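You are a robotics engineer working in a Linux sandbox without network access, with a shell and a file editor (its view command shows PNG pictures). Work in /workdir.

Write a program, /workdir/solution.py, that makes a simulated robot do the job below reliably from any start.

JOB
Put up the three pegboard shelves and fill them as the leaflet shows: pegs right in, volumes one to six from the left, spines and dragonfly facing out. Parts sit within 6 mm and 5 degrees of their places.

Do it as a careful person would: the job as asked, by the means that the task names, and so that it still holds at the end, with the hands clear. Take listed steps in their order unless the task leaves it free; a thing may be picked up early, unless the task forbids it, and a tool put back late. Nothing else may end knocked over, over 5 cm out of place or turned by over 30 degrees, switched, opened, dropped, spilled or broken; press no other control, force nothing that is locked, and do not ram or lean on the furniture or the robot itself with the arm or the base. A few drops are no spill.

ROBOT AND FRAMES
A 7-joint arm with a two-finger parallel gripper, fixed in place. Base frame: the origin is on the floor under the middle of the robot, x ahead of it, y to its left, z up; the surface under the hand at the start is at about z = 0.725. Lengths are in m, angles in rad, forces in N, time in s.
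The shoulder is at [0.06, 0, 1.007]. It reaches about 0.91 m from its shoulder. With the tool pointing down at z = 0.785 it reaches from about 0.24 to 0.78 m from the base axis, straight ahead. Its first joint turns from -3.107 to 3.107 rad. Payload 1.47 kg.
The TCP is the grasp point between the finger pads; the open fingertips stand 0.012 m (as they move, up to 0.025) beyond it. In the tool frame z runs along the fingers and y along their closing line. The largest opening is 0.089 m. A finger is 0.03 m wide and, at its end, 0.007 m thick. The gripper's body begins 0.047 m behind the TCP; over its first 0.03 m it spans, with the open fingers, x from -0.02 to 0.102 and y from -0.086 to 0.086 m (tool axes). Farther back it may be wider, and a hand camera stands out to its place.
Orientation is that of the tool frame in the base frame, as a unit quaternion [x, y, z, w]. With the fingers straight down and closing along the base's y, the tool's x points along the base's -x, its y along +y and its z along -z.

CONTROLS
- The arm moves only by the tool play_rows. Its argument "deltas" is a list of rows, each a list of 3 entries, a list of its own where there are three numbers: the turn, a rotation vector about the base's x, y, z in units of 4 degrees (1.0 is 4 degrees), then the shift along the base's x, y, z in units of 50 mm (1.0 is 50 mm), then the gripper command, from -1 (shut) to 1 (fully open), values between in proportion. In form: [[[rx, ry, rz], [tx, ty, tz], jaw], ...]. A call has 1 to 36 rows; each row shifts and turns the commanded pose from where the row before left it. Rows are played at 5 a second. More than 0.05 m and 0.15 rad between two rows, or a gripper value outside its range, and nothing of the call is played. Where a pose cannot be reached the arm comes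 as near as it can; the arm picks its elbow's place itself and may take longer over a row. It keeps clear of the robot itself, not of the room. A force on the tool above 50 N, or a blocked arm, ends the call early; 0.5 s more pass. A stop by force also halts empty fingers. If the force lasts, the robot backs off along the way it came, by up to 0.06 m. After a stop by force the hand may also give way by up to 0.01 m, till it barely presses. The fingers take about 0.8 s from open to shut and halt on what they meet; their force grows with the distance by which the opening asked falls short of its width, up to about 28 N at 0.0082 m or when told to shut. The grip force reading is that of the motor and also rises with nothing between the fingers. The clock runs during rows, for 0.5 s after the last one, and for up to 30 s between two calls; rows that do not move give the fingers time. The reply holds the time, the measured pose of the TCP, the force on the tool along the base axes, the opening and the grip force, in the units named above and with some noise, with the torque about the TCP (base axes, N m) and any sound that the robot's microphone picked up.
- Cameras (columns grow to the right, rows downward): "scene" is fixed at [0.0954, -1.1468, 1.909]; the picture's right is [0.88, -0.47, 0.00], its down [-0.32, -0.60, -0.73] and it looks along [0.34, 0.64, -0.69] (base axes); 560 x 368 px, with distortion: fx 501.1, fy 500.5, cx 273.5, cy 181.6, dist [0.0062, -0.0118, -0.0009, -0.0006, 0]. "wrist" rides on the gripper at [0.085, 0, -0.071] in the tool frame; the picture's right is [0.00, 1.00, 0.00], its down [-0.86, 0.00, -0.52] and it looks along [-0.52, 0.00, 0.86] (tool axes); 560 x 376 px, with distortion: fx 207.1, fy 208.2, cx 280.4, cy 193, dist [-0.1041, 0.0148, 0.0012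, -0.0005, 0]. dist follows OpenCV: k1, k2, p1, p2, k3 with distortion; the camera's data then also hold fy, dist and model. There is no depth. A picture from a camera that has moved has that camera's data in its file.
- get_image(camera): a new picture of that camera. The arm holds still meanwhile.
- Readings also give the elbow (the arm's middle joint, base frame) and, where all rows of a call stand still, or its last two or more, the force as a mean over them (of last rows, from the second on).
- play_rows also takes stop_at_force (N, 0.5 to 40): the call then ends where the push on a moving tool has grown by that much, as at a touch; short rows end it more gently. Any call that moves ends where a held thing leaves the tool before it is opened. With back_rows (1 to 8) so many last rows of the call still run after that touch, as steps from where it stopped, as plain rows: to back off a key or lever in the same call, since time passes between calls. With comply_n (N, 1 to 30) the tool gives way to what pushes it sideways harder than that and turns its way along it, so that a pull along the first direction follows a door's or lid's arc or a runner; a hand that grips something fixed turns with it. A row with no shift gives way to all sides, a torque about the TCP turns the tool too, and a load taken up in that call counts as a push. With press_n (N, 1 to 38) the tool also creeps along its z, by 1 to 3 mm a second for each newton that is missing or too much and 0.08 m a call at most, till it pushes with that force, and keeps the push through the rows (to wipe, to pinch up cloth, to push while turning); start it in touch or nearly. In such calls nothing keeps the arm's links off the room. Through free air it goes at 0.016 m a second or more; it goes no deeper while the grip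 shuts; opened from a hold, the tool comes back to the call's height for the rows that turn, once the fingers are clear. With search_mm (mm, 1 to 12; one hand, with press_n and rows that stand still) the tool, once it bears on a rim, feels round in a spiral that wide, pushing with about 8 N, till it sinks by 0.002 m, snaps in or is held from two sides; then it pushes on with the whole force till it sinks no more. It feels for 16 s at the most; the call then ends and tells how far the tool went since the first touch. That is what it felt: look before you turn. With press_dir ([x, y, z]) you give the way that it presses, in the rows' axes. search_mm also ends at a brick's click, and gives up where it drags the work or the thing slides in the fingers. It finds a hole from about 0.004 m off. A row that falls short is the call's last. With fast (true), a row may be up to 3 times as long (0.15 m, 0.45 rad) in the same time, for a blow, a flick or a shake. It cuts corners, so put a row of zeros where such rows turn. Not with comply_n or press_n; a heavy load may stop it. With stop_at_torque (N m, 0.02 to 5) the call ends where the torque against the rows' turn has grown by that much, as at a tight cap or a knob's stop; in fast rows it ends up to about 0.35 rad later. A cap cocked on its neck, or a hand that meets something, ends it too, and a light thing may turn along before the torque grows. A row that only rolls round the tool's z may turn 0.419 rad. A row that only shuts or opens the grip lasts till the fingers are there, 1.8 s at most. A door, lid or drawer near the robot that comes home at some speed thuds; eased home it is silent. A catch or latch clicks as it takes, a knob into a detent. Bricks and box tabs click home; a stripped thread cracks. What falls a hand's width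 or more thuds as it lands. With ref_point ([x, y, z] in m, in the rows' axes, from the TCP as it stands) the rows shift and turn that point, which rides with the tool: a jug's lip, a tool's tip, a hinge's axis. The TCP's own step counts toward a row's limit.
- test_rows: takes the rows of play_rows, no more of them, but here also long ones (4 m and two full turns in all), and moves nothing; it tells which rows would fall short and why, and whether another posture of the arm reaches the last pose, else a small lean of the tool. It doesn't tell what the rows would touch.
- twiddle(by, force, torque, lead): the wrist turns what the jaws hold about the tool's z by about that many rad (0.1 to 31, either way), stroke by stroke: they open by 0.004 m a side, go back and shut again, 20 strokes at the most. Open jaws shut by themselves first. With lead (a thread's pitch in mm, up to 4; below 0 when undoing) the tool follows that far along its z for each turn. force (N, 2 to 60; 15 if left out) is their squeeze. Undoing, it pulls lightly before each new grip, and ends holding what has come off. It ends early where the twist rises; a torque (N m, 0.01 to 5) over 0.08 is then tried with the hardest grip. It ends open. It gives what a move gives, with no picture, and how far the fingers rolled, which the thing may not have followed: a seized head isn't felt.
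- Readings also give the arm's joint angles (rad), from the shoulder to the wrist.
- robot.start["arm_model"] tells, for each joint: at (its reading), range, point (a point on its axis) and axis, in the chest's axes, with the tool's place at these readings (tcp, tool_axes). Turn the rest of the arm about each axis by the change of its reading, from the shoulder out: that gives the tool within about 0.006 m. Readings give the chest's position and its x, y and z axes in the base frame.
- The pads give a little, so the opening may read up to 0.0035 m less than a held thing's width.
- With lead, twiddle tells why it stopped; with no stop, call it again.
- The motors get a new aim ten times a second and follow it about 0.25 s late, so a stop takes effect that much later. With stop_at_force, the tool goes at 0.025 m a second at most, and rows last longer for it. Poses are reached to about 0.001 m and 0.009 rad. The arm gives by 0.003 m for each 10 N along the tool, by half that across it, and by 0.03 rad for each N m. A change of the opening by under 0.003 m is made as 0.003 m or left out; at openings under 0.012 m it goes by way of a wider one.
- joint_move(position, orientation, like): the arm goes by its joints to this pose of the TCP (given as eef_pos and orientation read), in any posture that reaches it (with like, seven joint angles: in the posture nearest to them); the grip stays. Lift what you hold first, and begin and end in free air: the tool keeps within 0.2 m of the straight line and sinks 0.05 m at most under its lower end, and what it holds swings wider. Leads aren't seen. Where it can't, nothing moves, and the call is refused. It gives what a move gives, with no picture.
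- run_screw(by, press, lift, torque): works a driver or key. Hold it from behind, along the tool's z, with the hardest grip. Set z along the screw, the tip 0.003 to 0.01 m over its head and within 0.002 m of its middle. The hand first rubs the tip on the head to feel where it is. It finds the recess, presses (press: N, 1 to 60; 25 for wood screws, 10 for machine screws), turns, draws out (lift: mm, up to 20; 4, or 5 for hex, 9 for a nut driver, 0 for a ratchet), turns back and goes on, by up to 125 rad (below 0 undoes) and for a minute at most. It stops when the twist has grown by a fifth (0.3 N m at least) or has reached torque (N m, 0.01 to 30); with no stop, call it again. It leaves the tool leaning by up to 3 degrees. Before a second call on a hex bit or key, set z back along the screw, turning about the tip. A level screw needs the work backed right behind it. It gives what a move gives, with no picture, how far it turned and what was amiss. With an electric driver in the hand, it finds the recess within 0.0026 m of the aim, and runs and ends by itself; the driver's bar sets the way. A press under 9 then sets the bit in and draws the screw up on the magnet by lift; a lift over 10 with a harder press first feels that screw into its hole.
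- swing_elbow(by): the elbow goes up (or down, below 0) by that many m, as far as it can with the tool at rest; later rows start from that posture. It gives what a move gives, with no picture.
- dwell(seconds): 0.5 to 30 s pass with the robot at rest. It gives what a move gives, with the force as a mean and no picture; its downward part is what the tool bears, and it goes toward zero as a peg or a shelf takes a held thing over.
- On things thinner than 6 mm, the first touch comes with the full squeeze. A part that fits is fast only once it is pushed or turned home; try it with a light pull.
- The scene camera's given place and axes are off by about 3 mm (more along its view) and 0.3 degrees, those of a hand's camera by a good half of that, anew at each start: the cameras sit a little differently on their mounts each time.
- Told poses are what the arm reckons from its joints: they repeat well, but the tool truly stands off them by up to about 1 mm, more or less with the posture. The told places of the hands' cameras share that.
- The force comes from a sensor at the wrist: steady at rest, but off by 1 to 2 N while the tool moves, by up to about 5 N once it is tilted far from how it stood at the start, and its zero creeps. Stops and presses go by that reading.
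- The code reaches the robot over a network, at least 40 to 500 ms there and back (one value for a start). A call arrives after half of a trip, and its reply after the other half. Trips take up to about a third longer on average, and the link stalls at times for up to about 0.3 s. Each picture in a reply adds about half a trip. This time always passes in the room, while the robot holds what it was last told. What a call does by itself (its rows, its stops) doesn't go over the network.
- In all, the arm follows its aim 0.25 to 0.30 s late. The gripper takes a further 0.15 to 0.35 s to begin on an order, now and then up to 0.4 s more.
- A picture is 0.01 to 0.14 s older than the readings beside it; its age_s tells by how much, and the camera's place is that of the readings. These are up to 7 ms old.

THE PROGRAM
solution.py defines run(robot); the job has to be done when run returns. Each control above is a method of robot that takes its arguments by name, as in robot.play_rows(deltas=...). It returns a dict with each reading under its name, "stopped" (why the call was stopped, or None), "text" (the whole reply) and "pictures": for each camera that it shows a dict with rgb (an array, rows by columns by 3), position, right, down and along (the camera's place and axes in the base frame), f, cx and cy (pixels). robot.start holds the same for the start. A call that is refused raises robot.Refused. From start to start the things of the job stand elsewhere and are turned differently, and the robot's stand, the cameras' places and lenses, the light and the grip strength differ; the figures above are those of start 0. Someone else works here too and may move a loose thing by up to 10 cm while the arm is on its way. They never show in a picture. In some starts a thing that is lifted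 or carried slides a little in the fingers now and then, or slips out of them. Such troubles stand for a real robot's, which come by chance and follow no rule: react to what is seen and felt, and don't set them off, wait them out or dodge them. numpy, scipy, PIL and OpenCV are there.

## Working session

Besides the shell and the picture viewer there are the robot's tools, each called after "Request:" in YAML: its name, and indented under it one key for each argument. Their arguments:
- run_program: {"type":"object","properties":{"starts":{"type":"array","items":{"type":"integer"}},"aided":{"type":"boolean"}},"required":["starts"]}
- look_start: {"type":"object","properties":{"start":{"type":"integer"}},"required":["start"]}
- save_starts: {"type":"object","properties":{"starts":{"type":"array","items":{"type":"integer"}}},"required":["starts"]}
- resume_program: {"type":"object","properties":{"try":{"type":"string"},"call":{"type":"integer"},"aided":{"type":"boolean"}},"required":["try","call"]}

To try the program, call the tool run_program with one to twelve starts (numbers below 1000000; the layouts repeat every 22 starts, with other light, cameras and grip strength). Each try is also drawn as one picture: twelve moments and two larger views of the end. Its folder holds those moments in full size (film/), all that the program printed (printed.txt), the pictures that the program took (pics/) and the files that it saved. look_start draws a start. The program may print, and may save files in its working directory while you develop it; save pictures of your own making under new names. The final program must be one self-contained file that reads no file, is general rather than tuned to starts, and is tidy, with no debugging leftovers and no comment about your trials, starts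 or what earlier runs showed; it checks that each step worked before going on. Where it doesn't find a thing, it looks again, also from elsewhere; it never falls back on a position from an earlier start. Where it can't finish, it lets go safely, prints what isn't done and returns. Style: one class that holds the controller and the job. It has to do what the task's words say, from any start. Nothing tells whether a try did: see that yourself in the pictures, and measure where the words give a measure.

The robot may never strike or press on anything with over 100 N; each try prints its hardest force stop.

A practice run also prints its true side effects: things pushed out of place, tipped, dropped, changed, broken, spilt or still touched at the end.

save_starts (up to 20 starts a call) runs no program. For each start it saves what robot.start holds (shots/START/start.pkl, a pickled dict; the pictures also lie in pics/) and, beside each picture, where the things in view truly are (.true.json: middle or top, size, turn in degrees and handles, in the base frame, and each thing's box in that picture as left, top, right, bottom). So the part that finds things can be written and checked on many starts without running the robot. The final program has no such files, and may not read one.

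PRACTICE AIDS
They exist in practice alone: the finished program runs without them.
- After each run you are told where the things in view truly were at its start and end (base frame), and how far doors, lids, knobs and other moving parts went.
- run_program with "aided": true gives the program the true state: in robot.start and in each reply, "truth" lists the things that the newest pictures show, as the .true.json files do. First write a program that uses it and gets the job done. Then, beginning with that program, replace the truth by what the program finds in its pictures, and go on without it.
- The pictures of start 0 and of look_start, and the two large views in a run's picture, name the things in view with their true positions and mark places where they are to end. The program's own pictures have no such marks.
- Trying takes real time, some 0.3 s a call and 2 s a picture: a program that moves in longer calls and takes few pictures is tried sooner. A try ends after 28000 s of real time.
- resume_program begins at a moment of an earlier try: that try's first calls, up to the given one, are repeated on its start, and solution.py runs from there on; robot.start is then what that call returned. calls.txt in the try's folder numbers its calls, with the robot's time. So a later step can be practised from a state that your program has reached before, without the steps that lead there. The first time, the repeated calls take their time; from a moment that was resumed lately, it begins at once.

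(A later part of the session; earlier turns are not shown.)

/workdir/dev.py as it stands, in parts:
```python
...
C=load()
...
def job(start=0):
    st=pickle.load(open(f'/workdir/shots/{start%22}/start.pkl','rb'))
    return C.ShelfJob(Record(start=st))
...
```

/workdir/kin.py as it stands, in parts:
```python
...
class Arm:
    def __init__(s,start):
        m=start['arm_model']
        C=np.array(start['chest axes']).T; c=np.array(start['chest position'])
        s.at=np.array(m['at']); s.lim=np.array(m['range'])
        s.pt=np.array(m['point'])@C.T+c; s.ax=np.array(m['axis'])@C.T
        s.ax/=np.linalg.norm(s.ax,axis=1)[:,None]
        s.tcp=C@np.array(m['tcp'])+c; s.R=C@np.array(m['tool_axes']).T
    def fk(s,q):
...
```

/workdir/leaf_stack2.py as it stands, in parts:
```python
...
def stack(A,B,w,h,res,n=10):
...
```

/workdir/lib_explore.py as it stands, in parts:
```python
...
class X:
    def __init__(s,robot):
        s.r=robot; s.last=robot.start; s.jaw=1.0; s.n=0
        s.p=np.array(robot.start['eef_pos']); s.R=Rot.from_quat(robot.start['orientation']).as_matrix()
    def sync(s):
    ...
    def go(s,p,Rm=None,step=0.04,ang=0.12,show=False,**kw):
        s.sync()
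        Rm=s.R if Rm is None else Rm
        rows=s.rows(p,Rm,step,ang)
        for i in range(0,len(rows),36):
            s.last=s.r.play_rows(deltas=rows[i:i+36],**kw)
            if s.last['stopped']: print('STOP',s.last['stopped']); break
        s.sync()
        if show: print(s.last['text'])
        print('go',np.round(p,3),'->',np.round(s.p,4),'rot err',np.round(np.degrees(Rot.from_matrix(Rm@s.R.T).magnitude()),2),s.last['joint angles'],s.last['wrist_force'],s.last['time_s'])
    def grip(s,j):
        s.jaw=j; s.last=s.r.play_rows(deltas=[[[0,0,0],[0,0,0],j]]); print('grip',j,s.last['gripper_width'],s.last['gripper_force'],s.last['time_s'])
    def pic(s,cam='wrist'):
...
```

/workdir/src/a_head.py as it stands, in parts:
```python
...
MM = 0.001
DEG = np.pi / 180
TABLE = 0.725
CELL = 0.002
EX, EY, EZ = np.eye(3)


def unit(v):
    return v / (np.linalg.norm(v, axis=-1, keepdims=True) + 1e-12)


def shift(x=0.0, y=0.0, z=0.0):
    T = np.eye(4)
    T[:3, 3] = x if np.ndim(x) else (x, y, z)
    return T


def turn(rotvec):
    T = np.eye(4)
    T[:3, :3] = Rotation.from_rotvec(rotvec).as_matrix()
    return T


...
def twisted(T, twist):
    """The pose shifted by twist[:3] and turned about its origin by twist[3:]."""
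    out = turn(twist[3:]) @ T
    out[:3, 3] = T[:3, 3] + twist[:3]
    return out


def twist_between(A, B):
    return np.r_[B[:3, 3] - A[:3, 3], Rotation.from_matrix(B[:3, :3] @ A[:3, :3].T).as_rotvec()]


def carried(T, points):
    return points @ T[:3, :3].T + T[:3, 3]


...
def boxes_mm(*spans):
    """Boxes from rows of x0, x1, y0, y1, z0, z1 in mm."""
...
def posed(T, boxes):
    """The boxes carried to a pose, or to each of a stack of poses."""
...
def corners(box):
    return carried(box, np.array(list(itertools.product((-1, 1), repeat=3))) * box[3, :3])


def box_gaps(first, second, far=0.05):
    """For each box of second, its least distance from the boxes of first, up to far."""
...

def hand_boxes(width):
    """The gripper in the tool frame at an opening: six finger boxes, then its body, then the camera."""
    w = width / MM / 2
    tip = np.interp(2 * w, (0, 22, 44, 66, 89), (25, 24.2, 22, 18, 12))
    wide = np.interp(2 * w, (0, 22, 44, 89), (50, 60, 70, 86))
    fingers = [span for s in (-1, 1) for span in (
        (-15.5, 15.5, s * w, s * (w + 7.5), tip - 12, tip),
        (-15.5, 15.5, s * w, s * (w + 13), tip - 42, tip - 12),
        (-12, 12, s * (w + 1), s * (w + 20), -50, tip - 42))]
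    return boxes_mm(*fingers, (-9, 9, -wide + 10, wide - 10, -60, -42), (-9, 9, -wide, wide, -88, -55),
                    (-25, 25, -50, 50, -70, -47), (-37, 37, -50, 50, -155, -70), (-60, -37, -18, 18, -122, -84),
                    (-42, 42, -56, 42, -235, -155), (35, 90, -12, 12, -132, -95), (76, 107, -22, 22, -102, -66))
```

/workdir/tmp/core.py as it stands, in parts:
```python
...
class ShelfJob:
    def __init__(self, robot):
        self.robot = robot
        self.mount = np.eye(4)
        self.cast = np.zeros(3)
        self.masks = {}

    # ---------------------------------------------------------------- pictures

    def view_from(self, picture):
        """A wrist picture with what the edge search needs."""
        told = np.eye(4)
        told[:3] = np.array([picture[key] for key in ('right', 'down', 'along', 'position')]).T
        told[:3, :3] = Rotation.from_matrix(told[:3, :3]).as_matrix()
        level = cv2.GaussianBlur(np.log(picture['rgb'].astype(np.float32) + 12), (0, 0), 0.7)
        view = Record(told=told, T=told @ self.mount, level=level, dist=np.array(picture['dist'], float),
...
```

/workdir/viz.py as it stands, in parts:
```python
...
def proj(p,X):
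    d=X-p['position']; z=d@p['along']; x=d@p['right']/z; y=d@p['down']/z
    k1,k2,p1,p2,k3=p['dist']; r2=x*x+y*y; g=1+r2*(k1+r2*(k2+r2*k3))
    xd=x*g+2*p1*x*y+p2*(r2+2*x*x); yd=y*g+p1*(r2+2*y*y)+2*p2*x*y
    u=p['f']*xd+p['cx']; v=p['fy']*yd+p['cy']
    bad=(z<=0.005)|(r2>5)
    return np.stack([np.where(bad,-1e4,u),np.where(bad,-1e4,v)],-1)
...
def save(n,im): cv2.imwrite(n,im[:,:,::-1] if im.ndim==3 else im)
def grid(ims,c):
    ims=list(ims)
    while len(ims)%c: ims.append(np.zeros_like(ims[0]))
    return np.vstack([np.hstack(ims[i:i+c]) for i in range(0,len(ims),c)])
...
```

View /workdir/tmp/m.png

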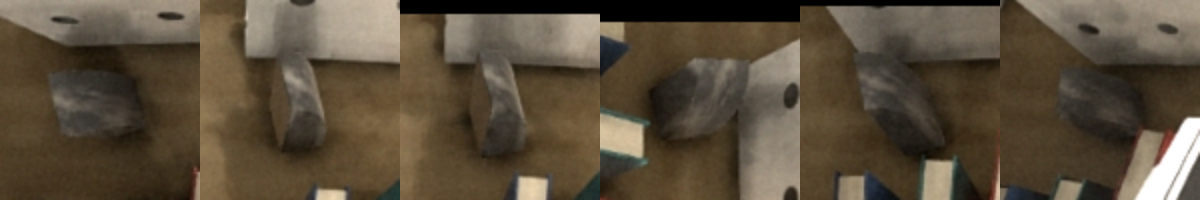

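```bash
cd /workdir
cat > src/b_init.py <<'E'
class ShelfJob:
    """The arm's controller, the eye and the job itself. A step that fails raises RuntimeError."""

    def __init__(self, robot):
        self.robot = robot
        self.random = np.random.default_rng(0)
        self.mount = np.eye(4)
        self.cast = np.zeros(3)
        self.masks = {}
        self.board = None
        self.fixed = np.concatenate([boxes_mm((190, 1200, -1500, 800, 600, TABLE / MM)), OWN_BASE])
        self.things = []
        self.held = None
        self.jaw = 1.0
        self.read_arm(robot.start)
        self.note(robot.start)

    # -------------------------------------------------------------- kinematics

    def read_arm(self, start):
        model = start['arm_model']
        chest = np.eye(4)
        chest[:3] = np.c_[np.transpose(start['chest axes']), start['chest position']]
        self.joints_at, self.limits = np.array(model['at']), np.array(model['range']).T
        self.points = carried(chest, np.array(model['point']))
        self.axes = unit(np.array(model['axis']) @ chest[:3, :3].T)
        self.screws = np.zeros((7, 4, 4))
        self.screws[:, :3, :3] = np.cross(np.eye(3), self.axes[:, None])
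        self.screws[:, :3, 3] = np.cross(self.points, self.axes)
        self.tool_at = chest @ shift(model['tcp']) @ turn(
            Rotation.from_matrix(np.transpose(model['tool_axes'])).as_rotvec())
        links = []
        for _, origin, y, z, span in ARM_LINKS:
            frame = shift(self.points[origin])
            frame[:3, :3] = np.c_[np.cross(self.axes[y], self.axes[z]), self.axes[y], self.axes[z]]
            links.append(posed(frame, boxes_mm(span)))
        self.link_boxes = links

    def chain(self, q):
        """The motion of each link for a stack of postures."""
        angle = (np.atleast_2d(q) - self.joints_at).T[..., None, None]
        steps = (np.eye(4) + np.sin(angle) * self.screws[:, None]
                 + (1 - np.cos(angle)) * (self.screws @ self.screws)[:, None])
        return np.array(list(itertools.accumulate(steps, np.matmul)))

    def tool_of(self, q):
        return self.chain(q)[6] @ self.tool_at

    def jacobian(self, q):
        links = self.chain(q)
        tool = links[6] @ self.tool_at
        axes = np.einsum('jnab,jb->nja', links[..., :3, :3], self.axes)
        points = np.einsum('jnab,jb->nja', links[..., :3, :3], self.points) + links[..., :3, 3].swapaxes(0, 1)
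        return tool, np.concatenate([np.cross(axes, tool[:, None, :3, 3] - points), LEVER * axes], 2).swapaxes(1, 2)

    def solve(self, T, q, rounds):
        """Steps a stack of postures toward a tool pose by the least joint motion; tells which got there."""
        for _ in range(rounds + 1):
            tool, J = self.jacobian(q)
            miss = np.c_[T[:3, 3] - tool[:, :3, 3],
                         LEVER * Rotation.from_matrix(T[:3, :3] @ tool[:, :3, :3].swapaxes(1, 2)).as_rotvec()]
            there = np.linalg.norm(miss, axis=1) < 0.0005
            if there.all():
                break
            step = (J.swapaxes(1, 2) @ np.linalg.solve(J @ J.swapaxes(1, 2) + 1e-4 * np.eye(6), miss[..., None]))[..., 0]
            step *= np.minimum(1, 0.4 / (np.abs(step).max(1, keepdims=True) + 1e-9))
            q = np.clip(q + step, self.limits[0] + 0.04, self.limits[1] - 0.04)
        return q, there

    def strain(self, q):
        """A cost for postures near a joint's end, near a singularity or with the elbow swung far out."""
        room = np.minimum(q - self.limits[0], self.limits[1] - q)
        weakest = np.linalg.svd(self.jacobian(q)[1], compute_uv=False)[:, -1]
        return (6 * np.maximum(0.35 - room, 0).sum(1) + 40 * np.maximum(0.075 - weakest, 0)
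                + 0.8 * np.maximum(np.abs(q[:, 2]) - 0.6, 0) + 2 * np.maximum(-0.9 - q[:, 1], 0))

    def arm_boxes(self, q):
        links = self.chain(q)
        return np.concatenate([posed(links[entry[0]], box) for entry, box in zip(ARM_LINKS, self.link_boxes)], 1)

    # ------------------------------------------------------------------ motion

    def note(self, reply):
        self.T = shift(reply['eef_pos']) @ turn(Rotation.from_quat(reply['orientation']).as_rotvec())
        self.q = np.array(reply['joint angles'], float)
        self.force = np.array(reply['wrist_force'], float)
        self.width = reply['gripper_width']
        self.stopped = reply['stopped']
        self.reply = reply  #D
        return reply

    def row(self, twist=np.zeros(6)):
        return [(twist[3:] / (4 * DEG)).tolist(), (twist[:3] / 0.05).tolist(), self.jaw]

    def play(self, rows, **options):
        self.note(self.robot.play_rows(deltas=rows, **options))
        self.log('play', len(rows), options)  #D
        return not self.stopped

    def move(self, *path, step=0.03, **options):
        """Goes through the tool poses in straight lines; false if something stopped the move."""
        for index, goal in enumerate(path):
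            rows, start = [], self.T
            for _ in range(3):
                way = twist_between(start, goal)
                count = max(1, int(np.ceil(max(np.linalg.norm(way[:3]), np.linalg.norm(way[3:]) * LEVER) / step)))
                if not self.play([self.row(way / count)] * min(count, 36), **options):
                    return False
                if count <= 36:
                    break
                start = self.T
        return True

    def arrive(self, T, step=0.03):
        """Moves to a pose in free air and takes out what is left of the error."""
        if not self.move(T, step=step):
            return False
        miss = twist_between(self.T, T)
        return max(np.linalg.norm(miss[:3]), 0.1 * np.linalg.norm(miss[3:])) < 0.0005 or self.move(T)

    def set_jaws(self, width):
        jaw = float(np.clip(2 * width / OPENING - 1, -1, 1))
        if jaw != self.jaw:
            self.jaw = jaw
            self.play([self.row()])
            for _ in range(2):
                if width > 0 and abs(self.width - width) > 0.003:
                    self.play([self.row()] * 2)

    def swing(self, q):
        """A joint move to a posture; false if it was refused or stopped."""
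        T = self.tool_of(q)[0]
        try:
            self.note(self.robot.joint_move(position=T[:3, 3].tolist(), like=q.tolist(),
                                            orientation=Rotation.from_matrix(T[:3, :3]).as_quat().tolist()))
        except self.robot.Refused as error:
            self.log('refused', error)  #D
            return False
        self.log('swing', 'like', q.round(2), 'off', np.abs(q - self.q).max().round(2))  #D
        return not self.stopped

    def look(self):
        return self.view_from(self.robot.get_image(camera='wrist')['pictures']['wrist'])

    # --------------------------------------------------------------- clearance

    def world(self, *left_out):
        """All boxes but those of the given things, each with its thing if that may be set aside."""
        things = [thing for thing in self.things if thing.T is not None and thing is not self.held
                  and not any(thing is other for other in left_out)]
        return Record(boxes=np.concatenate([self.fixed] + [posed(thing.T, thing.shape.box) for thing in things]),
                      owners=[None] * len(self.fixed) + [thing.name if thing.movable else None for thing in things])

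    @staticmethod
    def swept(path, step=0.015):
        poses = [path[0]]
        for start, goal in zip(path, path[1:]):
            way = twist_between(start, goal)
            count = int(max(np.linalg.norm(way[:3]), np.linalg.norm(way[3:]) * LEVER) / step) + 1
            poses += [twisted(start, way * (k + 1) / count) for k in range(count)]
        return np.array(poses)

    @staticmethod
    def judge(boxes, world, need=0.0):
        """What the boxes would touch (None stands for anything fixed), and a cost for near misses."""
        gaps = box_gaps(boxes, world.boxes, need + 0.015) - need
        return {world.owners[k] for k in np.nonzero(gaps < 0)[0]}, float((1 - np.maximum(gaps, 0) / 0.015).sum())

    def hand_clash(self, path, width, world):
        hand = hand_boxes(width)
        hand[:, 3, :3] += HAND_MARGINS[:, None]
        return self.judge(posed(self.swept(path), hand), world)

    def airborne(self):
        """The hand and its load as boxes in the tool frame."""
        load = [posed(self.held.grip, self.held.shape.box)] if self.held else []
        return np.concatenate([hand_boxes(self.width)] + load)

    def follow(self, q, path):
        """The postures that rows along a path lead through, for a stack of first postures."""
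        trail, fine = [], np.ones(len(q), bool)
        for T in self.swept(path, 0.03):
            before = q
            q, there = self.solve(T, q, 4)
            fine &= there & (np.abs(q - before).max(1) < 0.4)
            trail.append(q)
            if not fine.any():
                break
        return np.stack(trail, 1), fine

    def trail_cost(self, trail, world):
        touched, near = self.judge(self.arm_boxes(trail), world, ARM_MARGIN)
        return touched, self.strain(trail).max() + 0.3 * near

    def postures(self, path, world):
        """Postures at a path's first pose from which rows can follow it, as (blockers, cost, posture)."""
        key = max(path, key=lambda T: np.linalg.norm(carried(T, -0.25 * EZ) - self.points[1]))
        place = next(k for k, T in enumerate(path) if T is key)
        seeds = self.random.uniform([-0.7, -0.3, -0.5, 0.7, -2.9, -1.2, -2.5], [0.7, 0.8, 0.5, 2.0, 2.9, 2.0, 2.5], (40, 7))
        seeds[:10, 4] *= 0.2
        seeds[:, 0] += np.arctan2(*(carried(key, -0.2 * EZ) - self.points[0])[1::-1])
        q, there = self.solve(key, np.vstack([self.q, seeds]), 30)
        if not there.any():
            return []
        trail, fine = self.follow(q[there], path[place::-1])
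        if not fine.any():
            return []
        trail, fine = self.follow(trail[fine, -1], path)
        trail, found = trail[fine], []
        for each in trail:
            touched, cost = self.trail_cost(each, world)
            if None not in touched:
                found.append((touched, cost + 0.1 * np.abs(each[0] - self.q).sum(), each[0]))
        return sorted(found, key=lambda entry: 10 * len(entry[0]) + entry[1])

    def joint_line_clear(self, a, b, world, need):
        line = np.linspace(a, b, int(np.abs(b - a).max() / 0.05) + 2)
        return not (self.judge(posed(self.tool_of(line), self.airborne()), world, need)[0]
                    or self.judge(self.arm_boxes(line), world, min(need, ARM_MARGIN))[0])

    def joint_route(self, goal, world):
        """Postures that lead to the goal by clear straight lines in joint space, or None."""
        ends = np.array([self.q, goal])
        need = min(0.025, 0.7 * box_gaps(posed(self.tool_of(ends), self.airborne()), world.boxes).min())
        if self.joint_line_clear(*ends, world, need):
            return [goal]
        for count in (1,) * 40 + (2,) * 80:
            share = np.linspace(0, 1, count + 2)[1:-1, None] if count == 1 else np.array([[0.1], [0.9]])
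            vias = ends[0] + share * (ends[1] - ends[0]) + self.random.normal(0, 0.2, (count, 7))
            vias[:, 1] -= self.random.uniform(0.1, 0.8)
            vias[:, 3] += self.random.uniform(-0.4, 0.4)
            route = [self.q, *np.clip(vias, self.limits[0] + 0.15, self.limits[1] - 0.15), goal]
            if self.strain(np.array(route[1:-1])).max() < 3 and all(
                    self.joint_line_clear(a, b, world, need) for a, b in zip(route, route[1:])):
                return route[1:]
        return None

    def next_leg(self, goal):
        """As much of the joint line to the goal as keeps the tool near its own straight line."""
        for share in (1, 0.7, 0.5, 0.35, 0.25):
            end = self.q + share * (goal - self.q)
            places = self.tool_of(np.linspace(self.q, end, 15))[:, :3, 3]
            if (np.linalg.norm(places - np.linspace(places[0], places[-1], 15), axis=1).max() < 0.14
                    and places[:, 2].min() > places[[0, -1], 2].min() - 0.035):
                break
        return end

    def travel(self, goal, world):
        """Goes to a posture by joint moves; false if no way is found or the way is cut short."""
        for via in self.joint_route(goal, world) or []:
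            for _ in range(6):
                leg = self.next_leg(via)
                if not self.swing(leg):
                    return False
                if np.allclose(leg, via):
                    break
        return np.linalg.norm(self.T[:3, 3] - self.tool_of(goal)[0, :3, 3]) < 0.02

    def can_follow(self, path, world, limit):
        trail, fine = self.follow(self.q[None], [self.T] + path)
        if not fine[0]:
            return False
        touched, cost = self.trail_cost(trail[0], world)
        return not touched and cost < limit

    def go_to_start(self, path):
        """Brings the tool to a path's first pose, in a posture from which rows can follow the path."""
        world, load = self.world(), self.held
        ends = posed(np.array([self.T, path[0]]), self.airborne())
        need = min(0.02, 0.7 * box_gaps(ends, world.boxes).min())
        if (not self.judge(posed(self.swept([self.T, path[0]]), self.airborne()), world, need)[0]
                and self.can_follow(path, world, 0.8)):
            if self.move(path[0], step=0.04) and self.can_follow(path, world, 2.0):
                return
            self.check_load()
        for touched, cost, q in self.postures(path, world)[:5]:
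            if not touched and self.travel(q, world) and self.can_follow(path, world, cost + 1.5):
                return
            self.check_load()
        raise RuntimeError('found no way there')
E
python - <<'E'
s=open('/workdir/src/a_head.py').read()
s=s.replace("CELL = 0.002\n","CELL = 0.002\nOPENING = 0.0889\nLEVER = 0.3\nARM_MARGIN = 0.008\n")
s=s.replace("\n\ndef hand_boxes",'''
# The robot's own foot and shoulder, and its links as (joint that carries it, joint at its origin,
# joint axes that are its y and z, extent).
OWN_BASE = boxes_mm((-200, 190, -170, 170, 0, 745), (-30, 150, -90, 90, 745, 930))
ARM_LINKS = [(3, 3, 3, 4, (-60, 60, -100, 100, -60, 60)), (4, 4, 5, 4, (-52, 52, -52, 52, -330, -130)),
             (4, 4, 5, 4, (-48, 48, -92, 92, -130, 48)), (5, 4, 5, 6, (-122, 45, -48, 48, -70, 45))]
HAND_MARGINS = np.array([1.5, 1.5, 2] * 2 + [4] * 8) * MM


def hand_boxes''')
open('/workdir/src/a_head.py','w').write(s)
E
cat > t_arm.py <<'E'
from dev import *
import re
j=job(7)
txt=open('runs/007_start73/printed.txt').read()
print(txt[-1500:])
print(sorted(glob.glob('runs/007_start73/pics/*scene.png')))
E
python t_arm.py
```

```text
[0.3473, -0.3038, 1.1205] [-1.477, 0.169, 0.473, 1.456, 0.358, 1.957, 0.81] None 477.4
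go [ 0.347 -0.304  1.   ] -> [ 0.3469 -0.3031  0.9993] rot err 0.35 [-1.443, 0.164, 0.433, 1.796, 0.337, 1.648, 0.674] [-0.2, 0.4, 1.1] 479.1
go [ 0.347 -0.304  0.861] -> [ 0.3471 -0.3042  0.861 ] rot err 0.04 [-1.468, 0.337, 0.48, 2.004, 0.274, 1.286, 0.618] [0.2, 0.5, 1.0] 480.8
go [ 0.347 -0.304  0.861] -> [ 0.3469 -0.3039  0.8608] rot err 0.19 [-1.468, 0.335, 0.48, 2.005, 0.276, 1.285, 0.618] [0.2, 0.5, 0.9] 481.6
T [('small black bookend', [0.511, 0.262, 0.765], [0.04, 0.048, 0.08], 40.0)]
go [ 0.327 -0.304  0.981] -> [ 0.3268 -0.3027  0.9813] rot err 0.0 [-1.496, 0.134, 0.445, 1.88, 0.33, 1.602, 0.627] [0.3, -0.2, 1.1] 483.4
go [ 0.347 -0.304  1.12 ] -> [ 0.3465 -0.3033  1.1199] rot err 0.11 [-1.44, 0.162, 0.426, 1.461, 0.365, 1.958, 0.798] [0.1, 0.6, 0.5] 484.9
jm [0.4497, -0.101, 1.2] [-0.223, -0.159, -0.024, 1.534, -0.005, 1.766, -0.246] None 487.2
jm [0.4212, -0.5576, 1.3655] [1.278, -0.391, -2.231, 1.112, -2.429, -0.372, -1.775] None 491.7
jm [0.4215, -0.5586, 1.3649] [-0.546, 0.449, -1.131, 1.22, -1.288, -0.845, -0.606] None 494.9
grip 0 0.0444 0.1 496.8
grip 0 0.0444 0.1 497.7
grip -0.5 0.0223 0.1 499.5
grip -0.5 0.0223 0.0 500.4
grip -1 0.0 20.7 502.4
grip -1 0.0 21.2 503.3
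grip 1 0.0888 0.1 505.9
jm [0.4217, -0.5572, 1.3653] [-0.513, 0.482, -1.215, 1.211, -1.255, -0.88, 0.995] None 508.5
jm [0.45, -0.0993, 1.2] [-0.178, -0.159, -0.061, 1.534, -0.01, 1.768, -0.241] None 512.6

['runs/007_start73/pics/000_scene.png', 'runs/007_start73/pics/357_scene.png', 'runs/007_start73/pics/359_scene.png', 'runs/007_start73/pics/362_scene.png', 'runs/007_start73/pics/366_scene.png', 'runs/007_start73/pics/370_scene.png', 'runs/007_start73/pics/374_scene.png']
```

```bash
cd /workdir && cat > t_arm.py <<'E'
from dev import *
j=job(7)
ims=[]
for n,q,w in ((357,[1.278,-0.391,-2.231,1.112,-2.429,-0.372,-1.775],.089),(359,[-0.546,0.449,-1.131,1.22,-1.288,-0.845,-0.606],.089),(374,[-0.513,0.482,-1.215,1.211,-1.255,-0.88,0.995],.089)):
    p=viz.load(f'runs/007_start73/pics/{n}_scene.png'); k=2
    im=cv2.resize(p['rgb'],None,fx=k,fy=k,interpolation=cv2.INTER_CUBIC); q=np.array(q)
    T=j.tool_of(q)[0]; print(T[:3,3])
    for boxes,col in ((j.arm_boxes(q)[0],(255,0,0)),(C.posed(T,C.hand_boxes(w)),(0,255,0)),(C.OWN_BASE,(0,0,255))):
        for b in boxes:
            u=viz.proj(p,C.corners(b))*k
            cv2.polylines(im,[cv2.convexHull(u.astype(np.int32))],True,col,1)
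    ims.append(im[:600,:640])
viz.save('tmp/m.png',viz.grid(ims,3))
E
python t_arm.py
```

```text
[ 0.42168574 -0.55730921  1.36512454]
[ 0.42290801 -0.55783463  1.36394225]
[ 0.42289745 -0.55647498  1.36501846]
```

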